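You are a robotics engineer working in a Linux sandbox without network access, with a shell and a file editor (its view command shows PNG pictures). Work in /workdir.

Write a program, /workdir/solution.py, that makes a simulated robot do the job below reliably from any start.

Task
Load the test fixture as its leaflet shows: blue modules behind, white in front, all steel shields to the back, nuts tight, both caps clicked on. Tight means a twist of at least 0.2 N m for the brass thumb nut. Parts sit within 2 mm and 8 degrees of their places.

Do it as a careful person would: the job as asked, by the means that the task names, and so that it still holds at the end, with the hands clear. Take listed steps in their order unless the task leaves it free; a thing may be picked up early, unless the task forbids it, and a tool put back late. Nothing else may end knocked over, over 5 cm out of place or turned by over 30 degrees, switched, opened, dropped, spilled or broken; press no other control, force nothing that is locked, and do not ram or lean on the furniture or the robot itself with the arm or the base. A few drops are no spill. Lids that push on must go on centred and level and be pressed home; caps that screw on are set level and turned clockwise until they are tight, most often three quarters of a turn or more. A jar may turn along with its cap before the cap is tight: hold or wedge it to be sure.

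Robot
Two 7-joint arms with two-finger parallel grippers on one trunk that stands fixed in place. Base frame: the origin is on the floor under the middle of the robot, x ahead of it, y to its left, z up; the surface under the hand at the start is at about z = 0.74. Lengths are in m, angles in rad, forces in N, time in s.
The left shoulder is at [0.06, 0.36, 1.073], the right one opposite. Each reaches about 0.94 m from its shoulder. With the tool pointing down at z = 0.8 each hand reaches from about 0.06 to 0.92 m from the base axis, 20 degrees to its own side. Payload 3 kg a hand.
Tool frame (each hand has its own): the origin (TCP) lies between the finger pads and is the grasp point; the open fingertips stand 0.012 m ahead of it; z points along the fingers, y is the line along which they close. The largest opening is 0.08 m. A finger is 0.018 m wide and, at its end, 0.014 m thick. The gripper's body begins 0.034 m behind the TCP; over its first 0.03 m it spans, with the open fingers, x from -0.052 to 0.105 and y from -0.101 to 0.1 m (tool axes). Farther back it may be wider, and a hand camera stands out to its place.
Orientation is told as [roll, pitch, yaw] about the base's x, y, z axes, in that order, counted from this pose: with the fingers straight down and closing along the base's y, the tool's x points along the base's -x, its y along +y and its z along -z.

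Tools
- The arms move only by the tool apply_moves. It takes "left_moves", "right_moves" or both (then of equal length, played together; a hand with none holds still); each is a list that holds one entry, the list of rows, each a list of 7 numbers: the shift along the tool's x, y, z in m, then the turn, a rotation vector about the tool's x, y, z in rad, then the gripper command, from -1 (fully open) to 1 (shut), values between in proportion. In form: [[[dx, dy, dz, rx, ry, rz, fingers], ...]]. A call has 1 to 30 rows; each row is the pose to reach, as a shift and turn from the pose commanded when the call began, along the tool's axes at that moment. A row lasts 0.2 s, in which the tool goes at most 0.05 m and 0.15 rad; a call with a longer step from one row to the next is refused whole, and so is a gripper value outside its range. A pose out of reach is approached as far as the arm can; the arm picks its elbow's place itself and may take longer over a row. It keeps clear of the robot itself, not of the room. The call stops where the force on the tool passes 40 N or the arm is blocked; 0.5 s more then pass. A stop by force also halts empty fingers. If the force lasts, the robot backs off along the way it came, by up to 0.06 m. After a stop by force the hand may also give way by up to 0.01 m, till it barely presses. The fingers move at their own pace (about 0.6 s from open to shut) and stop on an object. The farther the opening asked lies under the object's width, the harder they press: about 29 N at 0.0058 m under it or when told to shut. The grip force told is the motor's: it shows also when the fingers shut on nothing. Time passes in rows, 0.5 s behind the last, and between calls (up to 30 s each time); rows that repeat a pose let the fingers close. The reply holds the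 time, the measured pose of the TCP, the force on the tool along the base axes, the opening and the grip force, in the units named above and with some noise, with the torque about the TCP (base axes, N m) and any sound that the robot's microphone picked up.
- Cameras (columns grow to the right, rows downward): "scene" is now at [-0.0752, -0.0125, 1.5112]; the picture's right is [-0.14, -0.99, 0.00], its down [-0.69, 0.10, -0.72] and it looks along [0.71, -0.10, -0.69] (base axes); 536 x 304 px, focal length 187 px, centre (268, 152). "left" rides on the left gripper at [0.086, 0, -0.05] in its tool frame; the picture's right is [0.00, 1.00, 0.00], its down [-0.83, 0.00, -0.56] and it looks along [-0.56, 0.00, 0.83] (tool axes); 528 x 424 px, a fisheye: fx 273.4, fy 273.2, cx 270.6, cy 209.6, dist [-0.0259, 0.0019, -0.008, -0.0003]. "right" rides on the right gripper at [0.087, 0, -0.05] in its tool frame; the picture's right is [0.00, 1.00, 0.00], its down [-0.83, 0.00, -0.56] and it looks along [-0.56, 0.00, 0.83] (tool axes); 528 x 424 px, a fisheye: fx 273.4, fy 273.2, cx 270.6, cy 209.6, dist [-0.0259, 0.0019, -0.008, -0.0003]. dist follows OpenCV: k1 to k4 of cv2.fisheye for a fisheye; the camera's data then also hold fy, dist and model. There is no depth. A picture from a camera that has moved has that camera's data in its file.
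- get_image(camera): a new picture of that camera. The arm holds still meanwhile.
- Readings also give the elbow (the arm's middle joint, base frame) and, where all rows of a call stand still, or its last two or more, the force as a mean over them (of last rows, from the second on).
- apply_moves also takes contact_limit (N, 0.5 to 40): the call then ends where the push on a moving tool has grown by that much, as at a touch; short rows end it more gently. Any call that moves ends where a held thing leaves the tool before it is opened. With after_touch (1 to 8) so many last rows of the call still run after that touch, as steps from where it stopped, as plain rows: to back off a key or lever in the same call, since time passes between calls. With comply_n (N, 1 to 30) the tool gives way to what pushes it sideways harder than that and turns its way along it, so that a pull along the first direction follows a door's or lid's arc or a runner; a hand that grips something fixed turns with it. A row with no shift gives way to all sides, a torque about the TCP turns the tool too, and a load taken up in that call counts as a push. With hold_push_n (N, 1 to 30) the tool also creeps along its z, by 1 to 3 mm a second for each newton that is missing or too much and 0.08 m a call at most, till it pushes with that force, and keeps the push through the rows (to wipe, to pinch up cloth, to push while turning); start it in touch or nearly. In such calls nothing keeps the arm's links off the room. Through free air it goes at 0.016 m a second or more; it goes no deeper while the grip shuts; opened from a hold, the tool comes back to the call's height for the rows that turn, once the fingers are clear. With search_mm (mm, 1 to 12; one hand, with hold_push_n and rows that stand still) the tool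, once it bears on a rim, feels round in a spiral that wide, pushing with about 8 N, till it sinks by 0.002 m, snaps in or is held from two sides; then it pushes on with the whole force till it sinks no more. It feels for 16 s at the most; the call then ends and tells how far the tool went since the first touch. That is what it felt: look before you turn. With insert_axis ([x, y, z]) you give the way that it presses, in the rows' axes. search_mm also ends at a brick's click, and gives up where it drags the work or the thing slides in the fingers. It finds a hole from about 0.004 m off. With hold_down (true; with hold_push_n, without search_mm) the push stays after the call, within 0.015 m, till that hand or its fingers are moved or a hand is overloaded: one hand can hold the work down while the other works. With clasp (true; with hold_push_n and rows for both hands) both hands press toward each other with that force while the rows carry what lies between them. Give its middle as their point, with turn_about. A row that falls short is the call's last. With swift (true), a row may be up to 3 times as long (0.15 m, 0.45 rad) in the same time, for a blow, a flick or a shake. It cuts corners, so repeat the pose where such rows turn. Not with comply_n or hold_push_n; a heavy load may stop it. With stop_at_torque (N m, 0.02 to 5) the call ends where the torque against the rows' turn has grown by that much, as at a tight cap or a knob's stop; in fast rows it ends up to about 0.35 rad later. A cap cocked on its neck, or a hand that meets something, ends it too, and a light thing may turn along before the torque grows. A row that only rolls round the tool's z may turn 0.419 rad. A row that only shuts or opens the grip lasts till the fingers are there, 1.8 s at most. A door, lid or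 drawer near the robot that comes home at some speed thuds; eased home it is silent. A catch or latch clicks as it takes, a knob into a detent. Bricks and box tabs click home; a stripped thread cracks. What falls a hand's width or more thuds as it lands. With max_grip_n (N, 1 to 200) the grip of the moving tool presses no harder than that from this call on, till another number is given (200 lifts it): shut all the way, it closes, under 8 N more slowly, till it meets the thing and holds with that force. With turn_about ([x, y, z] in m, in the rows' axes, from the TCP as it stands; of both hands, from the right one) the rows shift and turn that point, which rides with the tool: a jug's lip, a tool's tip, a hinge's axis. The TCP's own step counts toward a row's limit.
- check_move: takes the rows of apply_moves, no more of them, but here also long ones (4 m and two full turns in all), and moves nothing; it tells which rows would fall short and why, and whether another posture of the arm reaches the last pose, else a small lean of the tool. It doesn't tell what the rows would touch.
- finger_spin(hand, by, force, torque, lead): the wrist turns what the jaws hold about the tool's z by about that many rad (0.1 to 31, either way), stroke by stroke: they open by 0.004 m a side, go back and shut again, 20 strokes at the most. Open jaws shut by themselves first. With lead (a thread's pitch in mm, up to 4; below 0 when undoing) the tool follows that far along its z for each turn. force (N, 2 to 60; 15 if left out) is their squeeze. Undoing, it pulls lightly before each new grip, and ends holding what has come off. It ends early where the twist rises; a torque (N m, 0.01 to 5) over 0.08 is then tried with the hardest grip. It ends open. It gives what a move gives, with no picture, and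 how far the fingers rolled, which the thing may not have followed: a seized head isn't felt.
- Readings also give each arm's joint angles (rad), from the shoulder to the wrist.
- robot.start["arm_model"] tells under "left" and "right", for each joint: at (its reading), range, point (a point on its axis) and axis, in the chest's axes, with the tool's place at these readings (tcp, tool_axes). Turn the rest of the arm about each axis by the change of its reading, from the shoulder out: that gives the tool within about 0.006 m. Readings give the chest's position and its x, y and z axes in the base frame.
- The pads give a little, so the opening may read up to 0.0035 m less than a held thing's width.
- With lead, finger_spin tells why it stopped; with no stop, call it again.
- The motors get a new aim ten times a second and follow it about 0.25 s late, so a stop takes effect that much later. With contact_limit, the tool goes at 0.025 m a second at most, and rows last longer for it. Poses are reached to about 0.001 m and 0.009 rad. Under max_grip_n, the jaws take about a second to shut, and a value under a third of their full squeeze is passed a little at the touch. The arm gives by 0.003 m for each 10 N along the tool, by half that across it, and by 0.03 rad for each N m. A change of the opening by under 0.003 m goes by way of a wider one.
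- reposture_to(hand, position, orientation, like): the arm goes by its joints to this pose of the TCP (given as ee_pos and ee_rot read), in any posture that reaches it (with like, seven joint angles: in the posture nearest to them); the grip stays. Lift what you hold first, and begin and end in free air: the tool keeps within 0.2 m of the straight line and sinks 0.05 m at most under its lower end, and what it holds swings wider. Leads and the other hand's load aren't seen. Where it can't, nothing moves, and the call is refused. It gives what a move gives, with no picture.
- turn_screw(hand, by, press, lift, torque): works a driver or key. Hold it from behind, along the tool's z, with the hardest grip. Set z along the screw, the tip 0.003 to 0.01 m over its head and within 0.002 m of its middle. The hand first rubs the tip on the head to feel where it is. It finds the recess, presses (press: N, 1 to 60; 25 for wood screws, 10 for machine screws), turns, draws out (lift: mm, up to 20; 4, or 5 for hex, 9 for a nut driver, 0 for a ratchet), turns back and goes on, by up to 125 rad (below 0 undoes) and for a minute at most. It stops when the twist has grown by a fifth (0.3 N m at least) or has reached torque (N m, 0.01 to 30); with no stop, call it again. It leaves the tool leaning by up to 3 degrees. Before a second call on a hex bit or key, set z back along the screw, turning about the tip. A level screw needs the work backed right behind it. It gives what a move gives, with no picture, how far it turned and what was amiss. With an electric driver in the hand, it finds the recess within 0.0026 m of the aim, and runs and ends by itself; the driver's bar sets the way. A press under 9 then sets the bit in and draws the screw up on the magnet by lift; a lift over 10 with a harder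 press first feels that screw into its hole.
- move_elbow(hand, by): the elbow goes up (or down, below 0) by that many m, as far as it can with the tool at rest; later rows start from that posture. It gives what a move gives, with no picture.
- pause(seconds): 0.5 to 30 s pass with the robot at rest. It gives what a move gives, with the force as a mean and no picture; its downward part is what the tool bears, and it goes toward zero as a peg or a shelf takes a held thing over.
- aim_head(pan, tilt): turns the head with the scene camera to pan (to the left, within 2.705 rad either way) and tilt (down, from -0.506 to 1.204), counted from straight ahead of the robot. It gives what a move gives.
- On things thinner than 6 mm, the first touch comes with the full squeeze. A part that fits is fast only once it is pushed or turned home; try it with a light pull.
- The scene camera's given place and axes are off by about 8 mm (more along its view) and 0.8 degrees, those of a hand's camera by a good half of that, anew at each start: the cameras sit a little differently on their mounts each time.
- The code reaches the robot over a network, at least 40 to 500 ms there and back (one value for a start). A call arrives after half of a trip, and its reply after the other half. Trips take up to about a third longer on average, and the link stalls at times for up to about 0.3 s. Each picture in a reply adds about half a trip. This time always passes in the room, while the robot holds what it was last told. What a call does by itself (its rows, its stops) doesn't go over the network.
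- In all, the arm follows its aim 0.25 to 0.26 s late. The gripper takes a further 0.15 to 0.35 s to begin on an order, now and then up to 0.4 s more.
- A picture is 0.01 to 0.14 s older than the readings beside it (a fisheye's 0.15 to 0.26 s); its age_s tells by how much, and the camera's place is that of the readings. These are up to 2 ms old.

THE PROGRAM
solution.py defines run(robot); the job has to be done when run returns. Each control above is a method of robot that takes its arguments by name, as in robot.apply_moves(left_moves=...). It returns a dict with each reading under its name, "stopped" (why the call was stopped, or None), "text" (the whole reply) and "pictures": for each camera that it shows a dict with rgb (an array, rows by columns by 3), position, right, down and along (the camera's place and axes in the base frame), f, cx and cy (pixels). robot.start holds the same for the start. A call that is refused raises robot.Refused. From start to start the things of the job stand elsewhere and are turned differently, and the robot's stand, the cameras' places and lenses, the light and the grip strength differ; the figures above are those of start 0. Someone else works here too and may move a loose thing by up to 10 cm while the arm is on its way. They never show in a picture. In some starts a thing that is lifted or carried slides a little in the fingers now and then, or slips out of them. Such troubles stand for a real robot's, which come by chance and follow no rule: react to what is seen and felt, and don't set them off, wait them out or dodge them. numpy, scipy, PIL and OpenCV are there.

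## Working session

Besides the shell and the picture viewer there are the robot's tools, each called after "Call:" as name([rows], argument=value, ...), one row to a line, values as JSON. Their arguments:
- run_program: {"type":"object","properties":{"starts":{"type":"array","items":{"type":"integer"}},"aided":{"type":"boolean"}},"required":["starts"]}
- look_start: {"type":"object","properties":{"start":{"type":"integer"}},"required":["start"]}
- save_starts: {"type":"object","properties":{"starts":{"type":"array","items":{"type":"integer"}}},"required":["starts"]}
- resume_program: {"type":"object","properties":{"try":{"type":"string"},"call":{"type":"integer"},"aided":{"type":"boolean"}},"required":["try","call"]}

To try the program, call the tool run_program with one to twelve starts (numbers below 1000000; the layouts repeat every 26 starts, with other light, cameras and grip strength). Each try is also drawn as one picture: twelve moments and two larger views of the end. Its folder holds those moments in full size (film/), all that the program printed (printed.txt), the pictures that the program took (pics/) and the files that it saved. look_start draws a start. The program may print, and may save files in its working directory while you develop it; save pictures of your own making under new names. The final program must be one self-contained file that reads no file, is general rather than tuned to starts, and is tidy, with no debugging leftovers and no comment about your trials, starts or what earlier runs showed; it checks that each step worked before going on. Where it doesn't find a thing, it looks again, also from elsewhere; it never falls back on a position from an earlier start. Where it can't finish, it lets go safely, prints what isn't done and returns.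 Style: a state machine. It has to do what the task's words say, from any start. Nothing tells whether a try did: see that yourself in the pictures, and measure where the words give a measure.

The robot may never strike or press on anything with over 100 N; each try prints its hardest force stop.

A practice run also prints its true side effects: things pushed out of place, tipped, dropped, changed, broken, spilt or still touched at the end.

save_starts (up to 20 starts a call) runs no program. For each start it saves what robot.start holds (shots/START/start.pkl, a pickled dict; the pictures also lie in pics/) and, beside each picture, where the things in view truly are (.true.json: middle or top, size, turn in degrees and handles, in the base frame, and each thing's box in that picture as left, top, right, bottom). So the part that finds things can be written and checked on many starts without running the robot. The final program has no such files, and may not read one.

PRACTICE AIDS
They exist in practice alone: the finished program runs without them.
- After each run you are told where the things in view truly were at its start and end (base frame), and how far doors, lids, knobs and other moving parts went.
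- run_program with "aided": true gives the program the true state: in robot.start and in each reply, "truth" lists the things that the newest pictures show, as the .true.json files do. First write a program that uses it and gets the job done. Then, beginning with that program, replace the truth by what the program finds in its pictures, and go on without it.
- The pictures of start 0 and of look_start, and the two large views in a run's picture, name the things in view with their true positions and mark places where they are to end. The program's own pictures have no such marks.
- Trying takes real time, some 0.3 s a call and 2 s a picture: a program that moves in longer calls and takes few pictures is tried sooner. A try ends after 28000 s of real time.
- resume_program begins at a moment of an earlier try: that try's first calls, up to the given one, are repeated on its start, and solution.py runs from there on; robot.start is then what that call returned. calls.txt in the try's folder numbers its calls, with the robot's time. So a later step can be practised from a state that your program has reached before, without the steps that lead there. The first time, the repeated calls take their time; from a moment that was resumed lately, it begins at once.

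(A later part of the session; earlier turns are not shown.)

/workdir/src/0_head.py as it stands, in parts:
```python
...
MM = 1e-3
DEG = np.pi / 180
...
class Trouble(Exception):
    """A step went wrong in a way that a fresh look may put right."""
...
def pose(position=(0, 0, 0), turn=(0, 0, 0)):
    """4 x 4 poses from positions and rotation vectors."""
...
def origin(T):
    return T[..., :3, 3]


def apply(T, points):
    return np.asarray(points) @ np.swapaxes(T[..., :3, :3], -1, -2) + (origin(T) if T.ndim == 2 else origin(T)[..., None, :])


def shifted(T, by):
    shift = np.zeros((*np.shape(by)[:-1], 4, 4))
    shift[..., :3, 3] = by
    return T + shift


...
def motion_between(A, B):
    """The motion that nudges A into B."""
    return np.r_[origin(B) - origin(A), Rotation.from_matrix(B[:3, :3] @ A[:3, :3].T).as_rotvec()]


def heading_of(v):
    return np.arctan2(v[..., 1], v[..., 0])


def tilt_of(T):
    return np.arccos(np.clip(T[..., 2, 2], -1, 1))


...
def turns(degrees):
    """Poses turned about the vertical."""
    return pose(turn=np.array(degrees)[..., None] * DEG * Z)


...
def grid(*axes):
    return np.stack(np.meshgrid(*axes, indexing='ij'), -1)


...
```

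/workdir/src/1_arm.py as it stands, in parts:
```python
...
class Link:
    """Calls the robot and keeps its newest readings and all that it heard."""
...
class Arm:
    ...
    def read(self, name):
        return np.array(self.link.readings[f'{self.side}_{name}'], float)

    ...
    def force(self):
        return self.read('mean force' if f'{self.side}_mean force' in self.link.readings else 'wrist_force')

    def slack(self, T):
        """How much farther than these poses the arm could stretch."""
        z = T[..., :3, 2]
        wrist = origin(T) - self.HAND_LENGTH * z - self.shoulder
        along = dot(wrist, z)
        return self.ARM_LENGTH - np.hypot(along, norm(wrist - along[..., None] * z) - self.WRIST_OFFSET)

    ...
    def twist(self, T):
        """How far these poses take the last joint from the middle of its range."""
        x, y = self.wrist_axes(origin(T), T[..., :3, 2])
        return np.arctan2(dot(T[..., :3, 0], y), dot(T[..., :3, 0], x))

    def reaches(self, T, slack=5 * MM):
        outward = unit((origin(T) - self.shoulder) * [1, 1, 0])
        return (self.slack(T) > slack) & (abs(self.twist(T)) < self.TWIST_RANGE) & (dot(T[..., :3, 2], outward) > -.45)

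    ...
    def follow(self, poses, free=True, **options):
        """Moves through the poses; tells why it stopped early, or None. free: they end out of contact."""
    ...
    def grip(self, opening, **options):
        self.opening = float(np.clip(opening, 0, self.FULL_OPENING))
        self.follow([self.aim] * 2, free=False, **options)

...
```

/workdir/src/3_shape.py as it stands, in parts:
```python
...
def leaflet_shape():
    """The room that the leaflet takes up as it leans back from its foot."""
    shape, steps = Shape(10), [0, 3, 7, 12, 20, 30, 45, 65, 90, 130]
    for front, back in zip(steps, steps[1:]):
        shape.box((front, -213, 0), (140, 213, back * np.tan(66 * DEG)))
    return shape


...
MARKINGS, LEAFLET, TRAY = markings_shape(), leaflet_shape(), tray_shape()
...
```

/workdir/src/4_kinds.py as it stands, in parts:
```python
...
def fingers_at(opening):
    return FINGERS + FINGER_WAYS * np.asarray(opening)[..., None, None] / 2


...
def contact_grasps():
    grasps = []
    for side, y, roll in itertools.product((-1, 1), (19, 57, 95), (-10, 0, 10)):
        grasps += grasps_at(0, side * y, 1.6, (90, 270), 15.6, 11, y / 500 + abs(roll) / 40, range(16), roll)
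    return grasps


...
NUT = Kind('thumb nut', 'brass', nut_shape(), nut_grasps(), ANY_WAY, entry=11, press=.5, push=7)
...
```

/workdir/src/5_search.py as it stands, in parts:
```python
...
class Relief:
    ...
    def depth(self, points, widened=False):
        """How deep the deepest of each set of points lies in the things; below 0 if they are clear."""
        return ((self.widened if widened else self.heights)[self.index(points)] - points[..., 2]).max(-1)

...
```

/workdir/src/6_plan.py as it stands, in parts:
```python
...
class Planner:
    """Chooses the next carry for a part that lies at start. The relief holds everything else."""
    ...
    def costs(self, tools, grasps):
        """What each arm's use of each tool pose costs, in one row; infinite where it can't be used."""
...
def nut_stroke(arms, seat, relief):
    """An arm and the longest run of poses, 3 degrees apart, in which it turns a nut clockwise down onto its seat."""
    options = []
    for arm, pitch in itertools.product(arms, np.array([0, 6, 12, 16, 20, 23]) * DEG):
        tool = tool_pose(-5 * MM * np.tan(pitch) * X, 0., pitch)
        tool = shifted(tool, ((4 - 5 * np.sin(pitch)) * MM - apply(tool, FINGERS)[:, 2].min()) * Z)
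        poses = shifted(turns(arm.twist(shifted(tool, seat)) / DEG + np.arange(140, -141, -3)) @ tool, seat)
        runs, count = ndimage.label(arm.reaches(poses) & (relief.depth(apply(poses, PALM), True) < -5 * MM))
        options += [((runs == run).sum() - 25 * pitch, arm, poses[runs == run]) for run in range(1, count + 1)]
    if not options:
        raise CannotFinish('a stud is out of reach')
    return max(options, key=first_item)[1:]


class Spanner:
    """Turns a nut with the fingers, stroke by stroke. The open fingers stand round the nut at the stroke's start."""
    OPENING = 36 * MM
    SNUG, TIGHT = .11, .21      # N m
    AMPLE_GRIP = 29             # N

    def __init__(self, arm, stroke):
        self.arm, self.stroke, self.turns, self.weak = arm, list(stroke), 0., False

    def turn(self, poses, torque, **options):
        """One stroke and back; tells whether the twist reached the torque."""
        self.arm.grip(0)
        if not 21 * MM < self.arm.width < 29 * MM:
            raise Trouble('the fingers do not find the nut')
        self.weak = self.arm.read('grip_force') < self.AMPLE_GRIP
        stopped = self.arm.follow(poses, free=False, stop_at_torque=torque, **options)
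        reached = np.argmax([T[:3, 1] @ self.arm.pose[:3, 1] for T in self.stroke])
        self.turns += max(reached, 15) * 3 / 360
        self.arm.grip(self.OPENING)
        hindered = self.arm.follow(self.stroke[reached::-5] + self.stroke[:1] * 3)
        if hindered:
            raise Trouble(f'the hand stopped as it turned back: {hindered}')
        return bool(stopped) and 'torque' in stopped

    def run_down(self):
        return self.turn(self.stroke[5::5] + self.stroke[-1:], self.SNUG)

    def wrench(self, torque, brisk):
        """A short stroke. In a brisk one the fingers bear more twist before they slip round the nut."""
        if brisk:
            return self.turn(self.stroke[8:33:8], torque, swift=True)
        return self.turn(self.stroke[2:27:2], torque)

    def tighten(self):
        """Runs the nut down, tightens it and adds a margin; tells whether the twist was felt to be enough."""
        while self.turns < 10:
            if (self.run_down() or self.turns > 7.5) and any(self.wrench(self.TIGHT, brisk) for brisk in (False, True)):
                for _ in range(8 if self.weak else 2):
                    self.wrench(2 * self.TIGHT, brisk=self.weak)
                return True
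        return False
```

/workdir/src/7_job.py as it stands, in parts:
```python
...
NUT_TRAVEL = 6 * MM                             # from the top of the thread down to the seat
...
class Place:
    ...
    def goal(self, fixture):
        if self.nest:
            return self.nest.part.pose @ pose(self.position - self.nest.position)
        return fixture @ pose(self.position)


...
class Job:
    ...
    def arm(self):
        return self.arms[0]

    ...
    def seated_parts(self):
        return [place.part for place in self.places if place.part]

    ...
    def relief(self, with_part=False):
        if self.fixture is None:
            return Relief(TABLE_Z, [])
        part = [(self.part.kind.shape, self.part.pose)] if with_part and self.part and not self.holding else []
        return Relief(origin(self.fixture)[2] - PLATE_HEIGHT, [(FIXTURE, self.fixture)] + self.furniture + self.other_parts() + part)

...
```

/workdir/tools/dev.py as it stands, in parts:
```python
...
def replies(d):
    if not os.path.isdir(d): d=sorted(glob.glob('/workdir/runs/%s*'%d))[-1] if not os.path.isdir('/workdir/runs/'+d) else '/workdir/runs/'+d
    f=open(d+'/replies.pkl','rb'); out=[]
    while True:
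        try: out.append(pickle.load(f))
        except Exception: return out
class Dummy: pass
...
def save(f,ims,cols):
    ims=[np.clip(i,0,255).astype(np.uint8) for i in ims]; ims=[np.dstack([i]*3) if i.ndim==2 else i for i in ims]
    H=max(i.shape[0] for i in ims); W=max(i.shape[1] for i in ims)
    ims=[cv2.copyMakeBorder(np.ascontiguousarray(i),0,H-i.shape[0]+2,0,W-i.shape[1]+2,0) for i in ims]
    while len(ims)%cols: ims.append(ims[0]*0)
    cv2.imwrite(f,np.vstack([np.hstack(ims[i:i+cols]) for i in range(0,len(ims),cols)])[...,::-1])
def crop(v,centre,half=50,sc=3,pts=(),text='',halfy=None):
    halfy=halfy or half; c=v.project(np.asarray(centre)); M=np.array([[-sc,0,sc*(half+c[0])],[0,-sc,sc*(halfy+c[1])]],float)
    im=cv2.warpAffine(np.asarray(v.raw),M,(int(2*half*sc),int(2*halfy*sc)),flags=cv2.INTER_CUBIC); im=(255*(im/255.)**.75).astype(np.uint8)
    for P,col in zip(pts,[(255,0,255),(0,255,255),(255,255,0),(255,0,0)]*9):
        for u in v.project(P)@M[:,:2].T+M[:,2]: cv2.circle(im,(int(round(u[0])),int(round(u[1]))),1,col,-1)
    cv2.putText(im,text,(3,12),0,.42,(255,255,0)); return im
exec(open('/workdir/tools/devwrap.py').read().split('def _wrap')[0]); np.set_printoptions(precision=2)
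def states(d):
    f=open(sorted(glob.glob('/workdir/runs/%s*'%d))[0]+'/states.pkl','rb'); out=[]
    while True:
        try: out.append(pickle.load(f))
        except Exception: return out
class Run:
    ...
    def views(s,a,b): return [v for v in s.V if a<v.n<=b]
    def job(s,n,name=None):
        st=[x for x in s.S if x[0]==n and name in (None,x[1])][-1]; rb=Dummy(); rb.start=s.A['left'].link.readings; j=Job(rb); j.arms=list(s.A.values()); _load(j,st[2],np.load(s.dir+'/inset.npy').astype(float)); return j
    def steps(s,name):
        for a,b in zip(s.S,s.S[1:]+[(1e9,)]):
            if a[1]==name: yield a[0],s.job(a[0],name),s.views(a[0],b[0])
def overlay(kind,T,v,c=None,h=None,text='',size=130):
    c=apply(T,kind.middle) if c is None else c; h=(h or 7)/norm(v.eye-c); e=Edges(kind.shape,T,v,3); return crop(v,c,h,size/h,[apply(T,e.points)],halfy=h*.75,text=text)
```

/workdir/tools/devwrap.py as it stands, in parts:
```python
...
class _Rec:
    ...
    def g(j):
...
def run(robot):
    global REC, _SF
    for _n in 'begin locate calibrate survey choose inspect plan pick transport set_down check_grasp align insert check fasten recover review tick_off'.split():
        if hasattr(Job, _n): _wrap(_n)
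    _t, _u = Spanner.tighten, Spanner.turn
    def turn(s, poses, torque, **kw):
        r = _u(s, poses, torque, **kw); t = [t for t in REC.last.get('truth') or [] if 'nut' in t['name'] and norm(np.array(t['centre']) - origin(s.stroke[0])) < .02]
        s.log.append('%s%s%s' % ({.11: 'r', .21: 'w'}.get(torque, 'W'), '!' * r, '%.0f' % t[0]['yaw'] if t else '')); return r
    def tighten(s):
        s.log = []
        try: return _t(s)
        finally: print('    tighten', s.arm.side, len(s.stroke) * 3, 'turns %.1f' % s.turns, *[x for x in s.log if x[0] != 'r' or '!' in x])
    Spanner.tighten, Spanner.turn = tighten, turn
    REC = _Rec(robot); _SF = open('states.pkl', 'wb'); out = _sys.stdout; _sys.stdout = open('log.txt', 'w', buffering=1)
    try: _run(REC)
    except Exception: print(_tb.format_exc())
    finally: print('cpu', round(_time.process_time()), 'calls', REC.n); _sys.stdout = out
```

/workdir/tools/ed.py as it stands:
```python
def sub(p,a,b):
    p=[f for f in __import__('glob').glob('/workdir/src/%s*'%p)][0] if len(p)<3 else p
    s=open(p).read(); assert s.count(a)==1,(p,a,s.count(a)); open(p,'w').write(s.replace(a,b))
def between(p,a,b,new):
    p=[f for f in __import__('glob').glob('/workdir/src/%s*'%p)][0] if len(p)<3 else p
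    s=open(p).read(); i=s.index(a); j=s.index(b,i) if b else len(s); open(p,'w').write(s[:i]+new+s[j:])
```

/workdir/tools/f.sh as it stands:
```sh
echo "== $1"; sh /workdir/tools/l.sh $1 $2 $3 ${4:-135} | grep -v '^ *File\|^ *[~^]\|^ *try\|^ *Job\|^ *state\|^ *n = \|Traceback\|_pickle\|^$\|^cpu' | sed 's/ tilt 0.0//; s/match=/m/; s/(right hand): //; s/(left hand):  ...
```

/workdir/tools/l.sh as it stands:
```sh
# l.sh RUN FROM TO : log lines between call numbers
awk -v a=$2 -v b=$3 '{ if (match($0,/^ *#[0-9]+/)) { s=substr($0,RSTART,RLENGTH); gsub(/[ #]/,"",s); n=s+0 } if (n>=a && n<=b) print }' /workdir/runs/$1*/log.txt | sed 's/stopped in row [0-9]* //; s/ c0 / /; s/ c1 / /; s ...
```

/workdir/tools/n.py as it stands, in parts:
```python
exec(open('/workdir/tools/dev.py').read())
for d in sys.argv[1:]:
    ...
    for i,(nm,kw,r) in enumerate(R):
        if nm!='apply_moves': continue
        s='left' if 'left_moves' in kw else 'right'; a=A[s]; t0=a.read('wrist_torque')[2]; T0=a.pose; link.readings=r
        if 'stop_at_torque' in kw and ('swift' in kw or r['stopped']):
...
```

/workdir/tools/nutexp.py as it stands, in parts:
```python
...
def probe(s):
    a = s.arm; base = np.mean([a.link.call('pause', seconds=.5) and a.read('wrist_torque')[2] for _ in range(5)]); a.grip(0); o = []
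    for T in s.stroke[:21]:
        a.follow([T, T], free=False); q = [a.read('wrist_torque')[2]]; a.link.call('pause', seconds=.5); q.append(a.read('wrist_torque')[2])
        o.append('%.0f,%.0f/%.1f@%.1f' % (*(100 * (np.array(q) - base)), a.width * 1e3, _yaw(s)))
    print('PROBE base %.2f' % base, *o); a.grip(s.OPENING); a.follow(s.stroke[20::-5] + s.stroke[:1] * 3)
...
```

```bash
cd /workdir && grep -n -E "tighten|thumb nut done|fasten" -A1 runs/036_start119/log.txt | cut -c1-150 | head -16; cat > tools/n2.py <<'E'
exec(open('/workdir/tools/dev.py').read())
d=sys.argv[1]; want=eval(sys.argv[2])
R=replies(d); rb=Dummy(); rb.start=R[0][2]; link=Link(rb); A={s:Arm(link,s) for s in('left','right')}
for i,(nm,kw,r) in enumerate(R):
    if nm!='apply_moves': continue
    s='left' if 'left_moves' in kw else 'right'; a=A[s]; T0=a.pose; f0=a.force; t0=a.read('wrist_torque')[2]; link.readings=r
    if 'stop_at_torque' in kw and tuple((origin(a.pose)[:2]>[.81,-.05]).tolist())==want:
        print(i,kw['stop_at_torque'],'S'*('swift' in kw),'turn %.0f'%(motion_between(T0,a.pose)[5]/DEG),np.round(origin(T0)*1e3,1),np.round(origin(a.pose)*1e3,1),'F',f0.round(0),a.force.round(0),'t %.2f %.2f w %.1f'%(t0,a.read('wrist_torque')[2],a.width*1e3),(r['stopped'] or '')[11:48].replace('(right hand): the ',''))
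E
python3 tools/n2.py 036_start119 "(True,False)"
```

```text
158:    tighten right 150 turns 2.7 r! w w r! w w! W W
159:  #540-583 t1406 c1 fasten True
160-  #583-587 t1414 c1 check match=0.87 beside=0.18 over=3.16 at [ 849.  -172.5  790.8] yaw -0.1 tilt 0.6
161:    tighten right 150 turns 1.9 r! w w r! w w! W W
162:  #587-622 t1508 c0 fasten True
163-  #622-626 t1515 c1 check match=0.87 beside=0.21 over=1.11 at [ 849.4 -172.6  788.8] yaw -0.1 tilt 0.7
164:back right thumb nut done
165-  #626-632 t1531 c1 inspect match=0.82 at [695.4 197.6 746.9] yaw 0.0 tilt 0.0
--
172:    tighten left 105 turns 0.7 r! w! W W
173:  #647-666 t1604 c0 fasten True
174-  #666-670 t1612 c1 check match=0.89 beside=0.65 over=5.26 at [849.5  72.2 793.1] yaw -0.1 tilt 0.2
175:    tighten left 105 turns 6.0 r! w w r! w w r! w! W! W!
176:  #670-773 t1882 c1 fasten True
177-  #773-777 t1889 c1 check match=0.86 beside=0.75 over=-0.47 at [849.4  72.3 787.3] yaw -0.1 tilt 0.4
178:back left thumb nut done
544 0.11  turn -90 [ 848.8 -174.5  796.8] [ 847.1 -172.6  796.2] F [-1. -0.  0.] [-1.  2.  0.] t 0.00 -0.03 w 24.3 row 14 torque grew 
548 0.21  turn -79 [ 848.9 -173.3  797.2] [ 848.5 -172.9  796.9] F [-3.  0.  1.] [5. 1. 0.] t 0.01 0.05 w 24.9 
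552 0.21 S turn -96 [ 848.9 -174.8  797.6] [ 847.2 -172.5  797.5] F [ 3. -0. -0.] [-0. -4.  1.] t -0.03 -0.03 w 24.0 
556 0.11  turn -147 [ 848.9 -173.6  797.7] [ 848.5 -171.8  797.1] F [-1. -0.  0.] [ 8. -2.  1.] t -0.04 0.06 w 25.0 
560 0.11  turn -147 [ 848.9 -173.1  797.4] [ 848.7 -172.3  796.7] F [-1.  0.  0.] [ 1. -1.  0.] t 0.01 -0.04 w 24.9 
564 0.11  turn -89 [ 849.1 -173.3  796.7] [ 848.1 -172.6  796.7] F [ 0. -0.  0.] [-0.  0.  1.] t 0.02 -0.08 w 24.4 row 14 torque grew 
568 0.21  turn -79 [ 848.8 -174.1  797.7] [ 847.6 -172.9  797.6] F [-2. -0.  0.] [-5.  0.  3.] t 0.04 0.02 w 25.2 
572 0.21 S turn -91 [ 848.9 -173.6  796.8] [ 847.5 -172.6  796.6] F [-0. -0.  0.] [-1. -0.  1.] t -0.01 0.00 w 25.2 row 4 torque grew b
576 0.42  turn -78 [ 849.1 -173.2  796.9] [ 847.6 -172.7  796.6] F [1. 0. 0.] [ 0. -0. -0.] t 0.00 0.02 w 24.3 
580 0.42  turn -78 [ 848.9 -174.4  797.6] [ 847.2 -172.9  797.4] F [-2. -0.  1.] [-1. -1.  1.] t 0.00 -0.04 w 24.9 
591 0.11  turn -89 [ 848.9 -173.5  796.8] [ 848.3 -172.6  796.8] F [-0. -0.  0.] [ 0.  1. -1.] t -0.02 0.01 w 25.2 row 14 torque grew 
595 0.21  turn -78 [ 848.7 -174.4  797. ] [ 848.1 -172.6  796.8] F [-0. -0.  0.] [-0.  0. -0.] t 0.00 -0.05 w 24.4 
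599 0.21 S turn -96 [ 848.9 -173.8  797.5] [ 847.5 -172.4  797.3] F [-0. -0.  0.] [ 0. -2.  0.] t 0.01 -0.03 w 24.2 
603 0.11  turn -86 [ 848.8 -174.3  796.3] [ 847.2 -172.6  795.8] F [-1. -0.  0.] [-1.  2. -0.] t -0.02 -0.06 w 24.5 row 13 torque grew 
607 0.21  turn -78 [ 848.8 -174.7  796.9] [ 847.2 -172.9  796.8] F [-0.  0.  0.] [-3. -2.  0.] t -0.04 -0.03 w 24.3 
611 0.21 S turn -87 [ 848.9 -173.4  796.8] [ 848.2 -172.6  796.8] F [ 0.  0. -0.] [-3. -1.  0.] t 0.04 0.03 w 24.6 row 4 torque grew b
615 0.42  turn -78 [ 848.9 -173.4  797.1] [ 847.9 -172.8  797.1] F [ 3.  0. -0.] [1. 1. 0.] t 0.01 0.04 w 25.2 
619 0.42  turn -79 [ 848.8 -174.   796.8] [ 847.7 -172.9  796.7] F [-4. -0.  1.] [-6. -1.  1.] t 0.04 0.03 w 25.2 
```

```bash
cd /workdir && cat > /tmp/a.py <<'E'
exec(open('/workdir/tools/dev.py').read())
r=Run('036_start128'); j=r.job(454,'plan'); kind=j.part.kind; rel=j.relief()
print([(p.kind.name[:3],origin(p.pose)[:2].round(3)) for p in j.parts if p not in j.seated_parts()]); print([(s is LEAFLET,origin(T),heading_of(T[:3,0])/DEG) for s,T in j.furniture])
P=Planner(j.arms,rel,j.inset,kind,j.part.pose,[]); g=kind.grasps; goal=j.place.goal(j.fixture)
for nm,T in (('start',j.part.pose),('goal0',goal),('goal180',goal@turns(180))):
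    t=T@g['tool']; print(nm,[a.reaches(t).sum() for a in j.arms],(rel.depth(apply(t,fingers_at(g['opening'])))<-.4e-3).sum(),(rel.depth(apply(t,PALM),True)<-2e-3).sum(),np.isfinite(P.costs(t,g)).sum(), 'depth',np.sort(rel.depth(apply(t,fingers_at(g['opening']))))[[0,20,100]]*1e3)
print([(p.kind.name[:3],(origin(p.pose)[2]*1e3).round(1),round(tilt_of(p.pose)/DEG,1)) for p in j.seated_parts()], origin(goal))
for d in ('036_start127',):
  R=replies(d)
  for i,(nm,kw,rr) in enumerate(R):
    if 'at 40' in (rr.get('stopped') or ''): s='left' if 'left_moves' in kw else 'right'; print(i,s,'swift' in kw,rr[s+'_ee_pos'])
r=Run('036_start124'); ims=[]
for n,j,V in list(r.steps('inspect'))[2:8]:
    kind=j.part.kind; T=[s for s in r.S if s[0]>n][0][2]; T=T['parts'][T['part']][1] if T['part'] is not None else j.part.pose
    ims.append(overlay(kind,T,V[0],h=36,text=str(n),size=210))
save('/workdir/view/a.png',ims,3)
E
python3 /tmp/a.py;  sh tools/f.sh 036_start124 150 200 150
```

```text
[('con', array([ 0.73, -0.36])), ('thu', array([0.6 , 0.33])), ('thu', array([0.61, 0.03])), ('thu', array([0.65, 0.22])), ('thu', array([0.6 , 0.28])), ('red', array([ 0.69, -0.18])), ('yel', array([ 0.6 , -0.09])), ('con', array([ 0.65, -0.36]))]
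[(True, array([0.92, 0.02, 0.74]), np.float64(-2.6760747778204306)), (False, array([0.81, 0.26, 0.74]), np.float64(7.040626791584977))]
start [np.int64(496), np.int64(0)] 576 550 496 depth [-1.6 -1.6 -1.6]
goal0 [np.int64(49), np.int64(7)] 576 22 5 depth [-13.76 -13.72 -13.46]
goal180 [np.int64(49), np.int64(7)] 576 22 5 depth [-13.76 -13.72 -13.46]
[('nes', np.float64(753.6), np.float64(0.0)), ('nes', np.float64(753.6), np.float64(0.0)), ('blu', np.float64(761.6), np.float64(0.0)), ('blu', np.float64(761.6), np.float64(0.0)), ('blu', np.float64(761.6), np.float64(0.0)), ('blu', np.float64(761.6), np.float64(0.0)), ('blu', np.float64(761.6), np.float64(0.0)), ('whi', np.float64(761.6), np.float64(0.0)), ('whi', np.float64(761.6), np.float64(0.0)), ('whi', np.float64(761.6), np.float64(0.0)), ('whi', np.float64(761.6), np.float64(0.0)), ('whi', np.float64(761.6), np.float64(0.0))] [ 0.85 -0.05  0.77]
766 left True [0.849, 0.0711, 0.7978]
774 left True [0.8487, 0.0714, 0.797]
778 left True [0.8495, 0.0712, 0.7974]
782 left True [0.8483, 0.071, 0.7975]
790 left True [0.8481, 0.0708, 0.7974]
== 036_start124
 #150-150 plan left final head 6 z [10. 0.] at [ 0. 122. 22.9] -> [777.6 -50.9] -0
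 #150-153 pick pixels_off=3.45 w 35.6 g 0
front nest bar: the part seems to have been moved
 #153-157 c4 inspect m0.39 at [787.2 -47.1 784.4] yaw 177.6 tilt 10.8
 #157-157 plan right final head -2 z [-5. 0.] at [ 0. 122. 22.2] -> [777.6 -50.9] 180
 #157-162 pick pixels_off=3.27 w 24.3 g 38
 #163 the held thin [-0.5, -0.4, 0.3]
front nest bar: the part slipped out of the fingers
 #164-168 c4 inspect m0.48 at [784.4 -51.1 781. ] yaw 179.7 tilt 11.0
 #168-168 plan left final head 1 z [-10. 0.] at [ 0. -122. 22.9] -> [777.6 -50.9] 180
 #168-171 pick pixels_off=7.97 w 35.6 g 0
front nest bar: the part seems to have been moved
 #171-175 c3 inspect m0.31 at [784.4 -51.1 781. ] yaw 179.7 tilt 11.0
front nest bar: the part is not where it was
 #175-192 c20 survey CO CO BL BL BL BL BL NU NU NU NU WH WH WH WH WH RE YE NE! fur 2
 #192-196 c4 inspect m0.56 at [782.4 -50.8 785.8] yaw 0.4 tilt 6.5
 #196-196 plan left final head -179 z [ 5. -0.] at [ 0. 122. 22.2] -> [777.6 -50.9] -0
 #196-200 pick pixels_off=9.39 w 36.3 g 0
front nest bar: the part seems to have been moved
 #200-204 c4 inspect m0.58 at [779.4 -50.6 784.1] yaw 0.3 tilt 173.9
```

View /workdir/view/a.png

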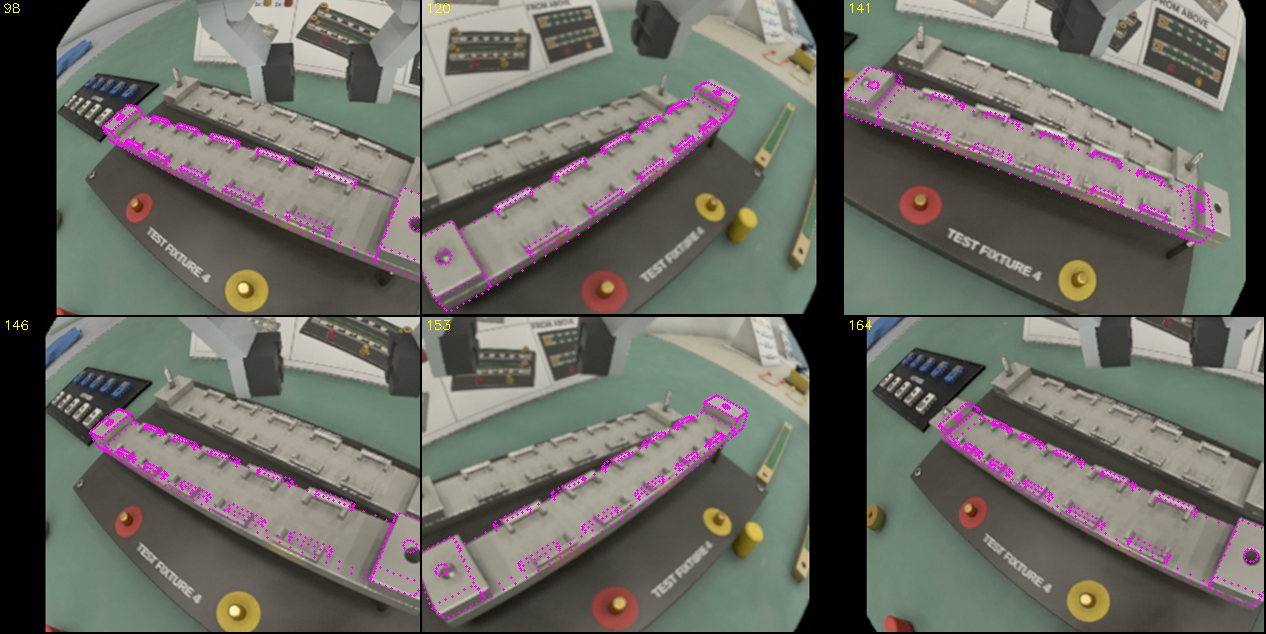

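```bash
cd /workdir && cat > /tmp/a.py <<'E'
exec(open('/workdir/tools/dev.py').read())
o=[]
for d in sorted(glob.glob('runs/03[356]*')):
    S=states(d[5:]); L={tuple((origin(T)[:2]*1e3).round().tolist())+(round(heading_of(T[:3,0])/DEG),) for s in S for l,T in s[2]['fur'] if l}
    o.append((int(d.split('start')[1])%26,sorted(L)[::max(1,len(L)-1)]))
print(*['%d:%s'%(a,' '.join('%d,%d,%d'%x for x in b)) for a,b in sorted(o)],sep=' | ')
r=Run('036_start128'); j=r.job(454,'plan'); T=j.furniture[0][1]; ims=[]
P=apply(T,np.r_[grid([0],np.linspace(-.21,.21,43),[0]).reshape(-1,3),[(x,y,2.14*x) for x in np.linspace(0,.06,14) for y in(-.21,.21)]])
for v in [v for v in r.V if v.n<70][-8:][2::4]+r.views(420,424)[:1]: ims.append(crop(v,apply(j.fixture,[.15,0,0]),210,1,[P],halfy=150))
save('/workdir/view/a.png',ims,3)
kind=j.part.kind; rel=j.relief(); g=kind.grasps; goal=j.place.goal(j.fixture); t=goal@g['tool']
for a in j.arms:
  for k in np.flatnonzero(a.reaches(t,0)&(rel.depth(apply(t,PALM),True)<.06)): print(a.side,'y%.0f'%(1e3*g['tool'][k][1,3]),(np.arcsin(g['tool'][k][:2,2])/DEG).round(),g['tool'][k][1,0].round(),g['seats'][k],'slack %.0f depth %.0f'%(a.slack(t[k])*1e3,rel.depth(apply(t[k],PALM),True)*1e3))
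E
python3 /tmp/a.py
```

```text
0:966,-140,-1 971,-145,-2 | 0:967,-140,-1 972,-139,-1 | 1:978,-87,12 984,-87,13 | 1:985,-88,13 988,-86,12 | 2:998,36,-11 999,35,-11 | 3:952,2,13 953,5,13 | 4:973,7,0 979,6,0 | 4:975,6,0 977,11,0 | 5:944,-44,-5 945,-40,-5 | 5:946,-44,-5 947,-40,-6 | 6:989,-101,-9 991,-102,-10 | 7:903,73,1 905,75,0 | 7:905,72,1 908,69,1 | 8:980,-13,-15 987,-13,-16 | 9:988,84,1 989,84,3 | 10:938,28,11 939,33,10 | 10:939,29,11 940,34,10 | 11:934,-43,-1 934,-42,-4 | 12:964,45,-6 969,42,-8 | 12:970,45,-8 971,44,-7 | 13:990,-64,6 993,-64,6 | 14:986,4,13 993,6,14 | 14:990,1,15 994,15,12 | 15:987,-5,-1 990,-4,-1 | 16:954,37,-5 955,35,-4 | 17:947,-15,-4 948,-3,-5 | 18:959,-27,1 961,-39,3 | 18:960,-38,2 963,-41,1 | 19:978,27,-10 983,29,-9 | 20:965,-57,11 969,-56,10 | 21:941,-3,4 943,1,3 | 23:962,-182,3 968,-189,3 | 24:914,11,-3 918,17,-3 | 25:970,33,18 975,33,16
right y-19 [10. 10.] -1.0 True slack 4 depth 3
right y-19 [10. 15.] -1.0 True slack 8 depth 5
right y-19 [10. 20.] -1.0 False slack 12 depth 8
right y-19 [10. 25.] -1.0 False slack 14 depth 11
right y-19 [10. 29.] -1.0 False slack 17 depth 15
right y-19 [10. 44.] 1.0 False slack 20 depth 28
right y-19 [10. 39.] 1.0 False slack 19 depth 23
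right y-19 [10. 34.] 1.0 False slack 18 depth 19
right y-19 [10. 29.] 1.0 False slack 17 depth 15
right y-19 [10. 25.] 1.0 False slack 14 depth 11
right y-19 [10. 20.] 1.0 False slack 12 depth 8
right y-19 [10. 15.] 1.0 True slack 8 depth 5
right y-57 [10. -5.] -1.0 True slack 2 depth 1
right y-57 [10.  0.] -1.0 True slack 7 depth 0
right y-57 [10.  5.] -1.0 True slack 11 depth 1
right y-57 [10. 10.] -1.0 True slack 15 depth 3
right y-57 [10. 15.] -1.0 True slack 19 depth 5
right y-57 [10. 20.] -1.0 False slack 22 depth 8
right y-57 [10. 25.] -1.0 False slack 24 depth 11
right y-57 [10. 29.] -1.0 False slack 26 depth 15
right y-57 [10. 44.] 1.0 False slack 27 depth 28
right y-57 [10. 39.] 1.0 False slack 27 depth 23
right y-57 [10. 34.] 1.0 False slack 27 depth 19
right y-57 [10. 29.] 1.0 False slack 26 depth 15
right y-57 [10. 25.] 1.0 False slack 24 depth 11
right y-57 [10. 20.] 1.0 False slack 22 depth 8
right y-57 [10. 15.] 1.0 True slack 19 depth 5
right y-57 [10. 10.] 1.0 True slack 15 depth 3
right y-95 [ 10. -15.] -1.0 True slack 3 depth 5
right y-95 [ 10. -10.] -1.0 True slack 8 depth 3
right y-95 [10. -5.] -1.0 True slack 13 depth 1
right y-95 [10.  0.] -1.0 True slack 18 depth 0
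right y-95 [10.  5.] -1.0 True slack 22 depth 1
right y-95 [10. 10.] -1.0 True slack 25 depth 3
right y-95 [10. 15.] -1.0 True slack 28 depth 5
right y-95 [10. 20.] -1.0 False slack 30 depth 8
right y-95 [10. 25.] -1.0 False slack 32 depth 11
right y-95 [10. 29.] -1.0 False slack 33 depth 15
right y-95 [10. 44.] 1.0 False slack 33 depth 28
right y-95 [10. 39.] 1.0 False slack 34 depth 23
right y-95 [10. 34.] 1.0 False slack 34 depth 19
right y-95 [10. 29.] 1.0 False slack 33 depth 15
right y-95 [10. 25.] 1.0 False slack 32 depth 11
right y-95 [10. 20.] 1.0 False slack 30 depth 8
right y-95 [10. 15.] 1.0 True slack 28 depth 5
right y-95 [10. 10.] 1.0 True slack 25 depth 3
right y-95 [10.  5.] 1.0 True slack 22 depth 1
right y19 [10. 25.] -1.0 False slack 3 depth 11
right y19 [10. 29.] -1.0 False slack 6 depth 15
right y19 [10. 44.] 1.0 False slack 10 depth 28
right y19 [10. 39.] 1.0 False slack 9 depth 23
right y19 [10. 34.] 1.0 False slack 8 depth 19
right y19 [10. 29.] 1.0 False slack 6 depth 15
right y19 [10. 25.] 1.0 False slack 3 depth 11
left y57 [ 10. -44.] -1.0 False slack 4 depth -6
left y57 [ 10. -39.] -1.0 False slack 3 depth -10
left y57 [ 10. -34.] -1.0 False slack 1 depth -4
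left y95 [ 10. -44.] -1.0 False slack 14 depth 4
left y95 [ 10. -39.] -1.0 False slack 14 depth 1
left y95 [ 10. -34.] -1.0 False slack 12 depth -2
left y95 [ 10. -29.] -1.0 False slack 10 depth -5
left y95 [ 10. -25.] -1.0 False slack 8 depth -7
left y95 [ 10. -20.] -1.0 False slack 4 depth -9
left y95 [ 10. -15.] 1.0 True slack 1 depth -11
left y95 [ 10. -20.] 1.0 False slack 4 depth -9
left y95 [ 10. -25.] 1.0 False slack 8 depth -7
left y95 [ 10. -29.] 1.0 False slack 10 depth -5
```

View /workdir/view/a.png

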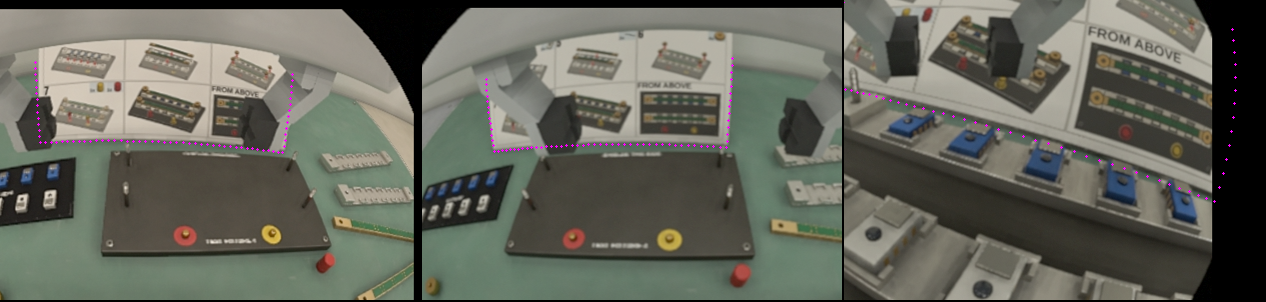

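```bash
cd /workdir && cat > /tmp/e.py <<'E'
exec(open('/workdir/tools/ed.py').read())
sub('3',"[0, 3, 7, 12, 20, 30, 45, 65, 90, 130]","[0, 3, 7, 12, 18, 24, 30, 34, 38, 42, 47, 55, 65, 80, 100, 130]")
sub('4',"(19, 57, 95), (-10, 0, 10)):","(19, 57, 95), (-14, -10, 0, 10, 14)):")
sub('4',"y / 500 + abs(roll) / 40, range(16), roll)","y / 500 + (roll / 14) ** 4, range(16), roll)")
sub('6',"np.array([0, 6, 12, 16, 20, 23]) * DEG","np.arange(0, 25, 2) * DEG")
sub('6',"((4 - 5 * np.sin(pitch)) * MM - apply","(3.8 * MM - apply")
sub('6',"- 25 * pitch,","- 92 * pitch,")
between('6',"class Spanner:",None,'''class Spanner:
    """Turns a nut with the fingers, stroke by stroke. The open fingers stand round the nut at the stroke's start."""
    OPENING = 36 * MM
    SNUG, TIGHT = .12, .22      # N m
    AMPLE_GRIP = 27             # N

    def __init__(self, arm, stroke):
        self.arm, self.stroke, self.turns, self.weak = arm, list(stroke), 0., False

    def take_hold(self):
        self.arm.grip(0)
        if not 21 * MM < self.arm.width < 29 * MM:
            raise Trouble('the fingers do not find the nut')
        self.weak = self.arm.read('grip_force') < self.AMPLE_GRIP

    def turn_back(self):
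        reached = np.argmax([T[:3, 1] @ self.arm.pose[:3, 1] for T in self.stroke])
        self.turns += max(reached, 15) * 3 / 360
        self.arm.grip(self.OPENING)
        hindered = self.arm.follow(self.stroke[reached::-5] + self.stroke[:1] * 3)
        if hindered:
            raise Trouble(f'the hand stopped as it turned back: {hindered}')

    def turn(self, poses, **options):
        """One stroke and back; tells whether something resisted."""
        self.take_hold()
        stopped = self.arm.follow(poses, free=False, **options)
        self.turn_back()
        return bool(stopped)

    def wrench(self):
        """Turns on in small steps, till the fingers slip round the nut; tells what twist it bore at rest."""
        self.take_hold()
        twists = [0.]
        for T in self.stroke[1:18]:
            stopped = self.arm.follow([T, T], free=False)
            twists = sorted(twists + [self.arm.read('wrist_torque')[2]])[-2:]
            if stopped or twists[0] > 1.7 * self.TIGHT:
                break
        self.turn_back()
        return np.mean(twists)

    def tighten(self):
        """Runs the nut down and tightens it; tells whether it bore enough twist. A weak grip passes on more in brisk strokes."""
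        while self.turns < 12:
            resisted = self.turn(self.stroke[5::5] + self.stroke[-1:], stop_at_torque=self.SNUG)
            if (resisted or self.turns > 7.5) and self.wrench() > self.SNUG:
                for _ in range(6 * self.weak):
                    self.turn(self.stroke[8:25:8], swift=True)
                if self.wrench() > self.TIGHT:
                    return True
        return False
''')
between('/workdir/tools/devwrap.py',"    _t, _u = Spanner.tighten","    def tighten(s):",'''    _t, _u, _w = Spanner.tighten, Spanner.turn, Spanner.wrench
    def turn(s, poses, **kw):
        r = _u(s, poses, **kw); s.log.append('rW'['swift' in kw] + '!' * r); return r
    def wrench(s):
        r = _w(s); s.log.append('w%.0f' % (100 * r)); return r
    Spanner.wrench = wrench
''')
E
python3 /tmp/e.py; cat > tools/feas.py <<'E'
exec(open('/workdir/tools/dev.py').read())
r=Run('036_start122'); seen={}
for d in sorted(glob.glob('runs/03[356]*')):
    for s in states(d[5:]):
        for l,T in s[2]['fur']:
            k=int(d.split('start')[1])%26
            if l and (k not in seen or T[0,3]<seen[k][0,3]): seen[k]=T
jobs=[j for n,j,v in r.steps('insert')]
for k,L in sorted(seen.items()):
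    if L[0,3]>.95: continue
    o=[]
    for j in jobs:
        j.furniture=[(LEAFLET,shifted(L,-.005*X))]; rel=j.relief(); kind=j.part.kind; goal=j.place.goal(j.fixture)
        if origin(goal)[0]<.8: continue
        P=Planner(j.arms,rel,j.inset,kind,j.part.pose,[]); g=kind.grasps[kind.grasps['seats']]; c=P.costs(shifted(goal,NUT_TRAVEL*Z*(kind is NUT))@g['tool'],g)
        o.append('%s%d/%.1f'%(kind.name[0],np.isfinite(c).sum(),c.min()))
        if kind is NUT: a,s=nut_stroke(j.arms,origin(goal),rel); o.append('(%d p%.0f)'%(3*len(s),180-tilt_of(s[0])/DEG))
    print(k,*o)
E
time python3 tools/feas.py; cat tools/s.py; cat src/2_view.py
```

```text
5 n16/0.1 b5/0.4 b5/0.1 b6/0.2 b3/0.3 b3/0.3 c41/0.5 t61/0.0 (129 p8) t21/0.1 (87 p18)
7 n15/0.1 b5/0.4 b5/0.1 b6/0.2 b3/0.3 b3/0.3 c13/1.2 t54/0.0 (126 p8) t19/0.1 (72 p18)
10 n16/0.1 b5/0.4 b5/0.1 b6/0.2 b3/0.3 b3/0.3 c41/0.5 t61/0.0 (129 p8) t21/0.1 (87 p18)
11 n16/0.1 b5/0.4 b5/0.1 b6/0.2 b3/0.3 b3/0.3 c41/0.5 t61/0.0 (129 p8) t21/0.1 (87 p18)
17 n16/0.1 b5/0.4 b5/0.1 b6/0.2 b3/0.3 b3/0.3 c41/0.5 t61/0.0 (129 p8) t21/0.1 (87 p18)
21 n16/0.1 b5/0.4 b5/0.1 b6/0.2 b3/0.3 b3/0.3 c41/0.5 t61/0.0 (129 p8) t21/0.1 (87 p18)
24 n13/0.1 b5/0.4 b5/0.1 b6/0.2 b3/0.3 b3/0.3 c17/1.1 t41/0.0 (99 p6) t21/0.1 (87 p18)
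import sys,re,glob,collections
for d in sorted(sum([glob.glob('/workdir/runs/%s*'%a) for a in sys.argv[1:]],[])):
    L=open(d+'/log.txt').read().split('\n'); print('==',d.split('/')[-1],L[-2],'grip',next((l.split()[-1] for l in L if ' pick ' in l and not l.endswith('g 0')),''),next((l.split('calibrate')[1] for l in L if 'calibrate' in l),''),'picks',sum(' pick ' in l for l in L),'touch',sum('force on' in l for l in L),'retries',sum('TRIES' in l for l in L))
    last='';tt=[];n=''
    for l in L[:-2]:
        m=re.match(r'  #(\d+)',l); n=m.group(1) if m else n
        if l.startswith('    tighten'): w=l.split(); tt.append(w[4]+':'+re.sub('[-0-9]','',''.join(w[5:])))
        elif not l.startswith(('  ','Traceback')) and l and not l.endswith('done') and l!=last: print('  #'+n,l[:110]); last=l
    print('  nuts',*tt,'| snaps',sum('snap' in l for l in L),'| other sounds',[l.strip()[:40] for l in L if re.search('pop|crack|thud',l)])

# ------------------------------------------------------------------------------------------- pictures

class View:
    """One picture of a hand camera (a fisheye)."""

    def __init__(self, picture, arm):
        self.arm, self.tool = arm, arm.pose
        self.image = cv2.GaussianBlur(np.asarray(picture['rgb'], np.float32), (0, 0), .6)
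        axes = np.stack([picture['right'], picture['down'], picture['along']], 1)
        self.stated = pose(picture['position'], Rotation.from_matrix(axes).as_rotvec())
        self.focus = np.array([picture['f'], picture['fy']])
        self.centre = np.array([picture['cx'], picture['cy']])
        self.lens = np.r_[np.array(picture['dist'])[::-1], 1]
        gap = arm.width / 2 / MM
        self.hand = np.array([[(-10, gap - .5, -8), (10, gap + 16, 13)], [(-10, -gap - 16, -8), (10, .5 - gap, 13)],
                              [(-12, gap + 5, -18), (12, gap + 24, -4)], [(-12, -gap - 24, -18), (12, -gap - 5, -4)],
                              [(-12, gap + 8, -40), (12, gap + 30, -16)], [(-12, -gap - 30, -40), (12, -gap - 8, -16)],
                              [(-22, -105, -100), (22, 105, -32)]]) * MM

    @property
    def camera(self):
        return self.stated @ self.arm.mount

    @property
    def eye(self):
        return origin(self.camera)

    def project(self, points):
        q = apply(inv(self.camera), points)
        radius = np.maximum(np.hypot(q[..., 0], q[..., 1]), 1e-12)
        angle = np.minimum(np.arctan2(radius, q[..., 2]), 1.3)
        return q[..., :2] * (angle * np.polyval(self.lens, angle ** 2) / radius)[..., None] * self.focus + self.centre

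    def frames(self, pixels):
        """Which pixels lie well inside the picture's lit circle."""
        size = np.array(self.image.shape[1::-1])
        return (pixels > 5).all(-1) & (pixels < size - 6).all(-1) & (norm((pixels - self.centre) / self.focus) < .98)

    def sees(self, points):
        """Which points are in the picture and not behind the camera's own hand."""
        to_tool = inv(self.tool)
        eye = apply(to_tool, self.eye)
        behind = entry_into_boxes(eye, apply(to_tool, points) - eye, self.hand[:, 0], self.hand[:, 1]) < 1
        return self.frames(self.project(points)) & ~behind

    def uncovered(self, things):
        """A mask of the pixels that show neither the hand nor any of the things, each a shape with its pose."""
        mask = self.frames(grid(*map(np.arange, self.image.shape[:2]))[..., ::-1]).astype(np.uint8)
        for boxes, T in [(self.hand, self.tool)] + [(shape.boxes, T) for shape, T in things]:
            for box in boxes:
                pixels = self.project(apply(T, fill_boxes([box], .04)))
                if (norm((pixels - self.centre) / self.focus) < 1.1).any():
                    cv2.fillConvexPoly(mask, cv2.convexHull(pixels.round().astype(np.int32)), 0)
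        return cv2.erode(mask, np.ones((7, 7))).astype(np.float32)

    def sample(self, pixels):
        """The colours at a two-dimensional array of pixels."""
        return cv2.remap(self.image, pixels.astype(np.float32), None, cv2.INTER_LINEAR, borderMode=cv2.BORDER_REPLICATE)

    def likeness(self, colour, points):
        """From 0 to 1, how much a two-dimensional array of points has the named colour."""
        return likeness(colour, self.sample(self.project(points)) * self.arm.balance)


def colour_balance(views):
    """The gains that give the green table, which fills most of these pictures, a standard colour."""
    colours = np.concatenate([view.image[view.uncovered([]) > 0][::20] for view in views])
    greenness = np.log(colours + 6) @ [-1, 2, -1]
    return np.array([88, 116, 94]) / np.median(colours[greenness >= np.percentile(greenness, 30)], 0)


def likeness(colour, rgb):
    def above(value, limit, margin):
        return np.clip(.5 + (value - limit) / (2 * margin), 0, 1)

    r, g, b = np.moveaxis(np.log(rgb + 6), -1, 0)
    warm, cold, light = r - g, b - g, rgb.mean(-1)
    if colour == 'table':
        return above(-warm, .13, .04) * above(warm, -.5, .06) * above(-abs(cold + .18), -.2, .05) * above(light, 38, 8)
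    if colour == 'green':
        return above(-warm, .42, .12) * above(-cold, .15, .1)
    if colour == 'red':
        return above(warm, .65, .15)
    if colour == 'yellow':
        return above(-cold, .75, .3) * above(-abs(warm - .15), -.22, .06)
    if colour == 'brass':
        return np.maximum(above(-cold, .33, .1) * above(-abs(warm - .22), -.3, .06), above(light, 215, 15) * above(r - b, .15, .05))
    if colour == 'blue':
        return above(b - r, .4, .15) * above(cold, .15, .1)
    if colour == 'pale':
        return above(warm, -.12, .04) * above(b - r, -.4, .08) * above(r - b, -.25, .08) * above(light, 68, 18)
    if colour == 'dark':
        grey = above(warm, -.16, .05) * above(b - r, -.6, .1) * above(r - b, -.4, .1)
        return np.maximum(above(-light, -95, 25) * grey, above(-light, -34, 8))
    raise ValueError(colour)

real	0m25.249s
user	0m22.747s
sys	0m2.656s
```

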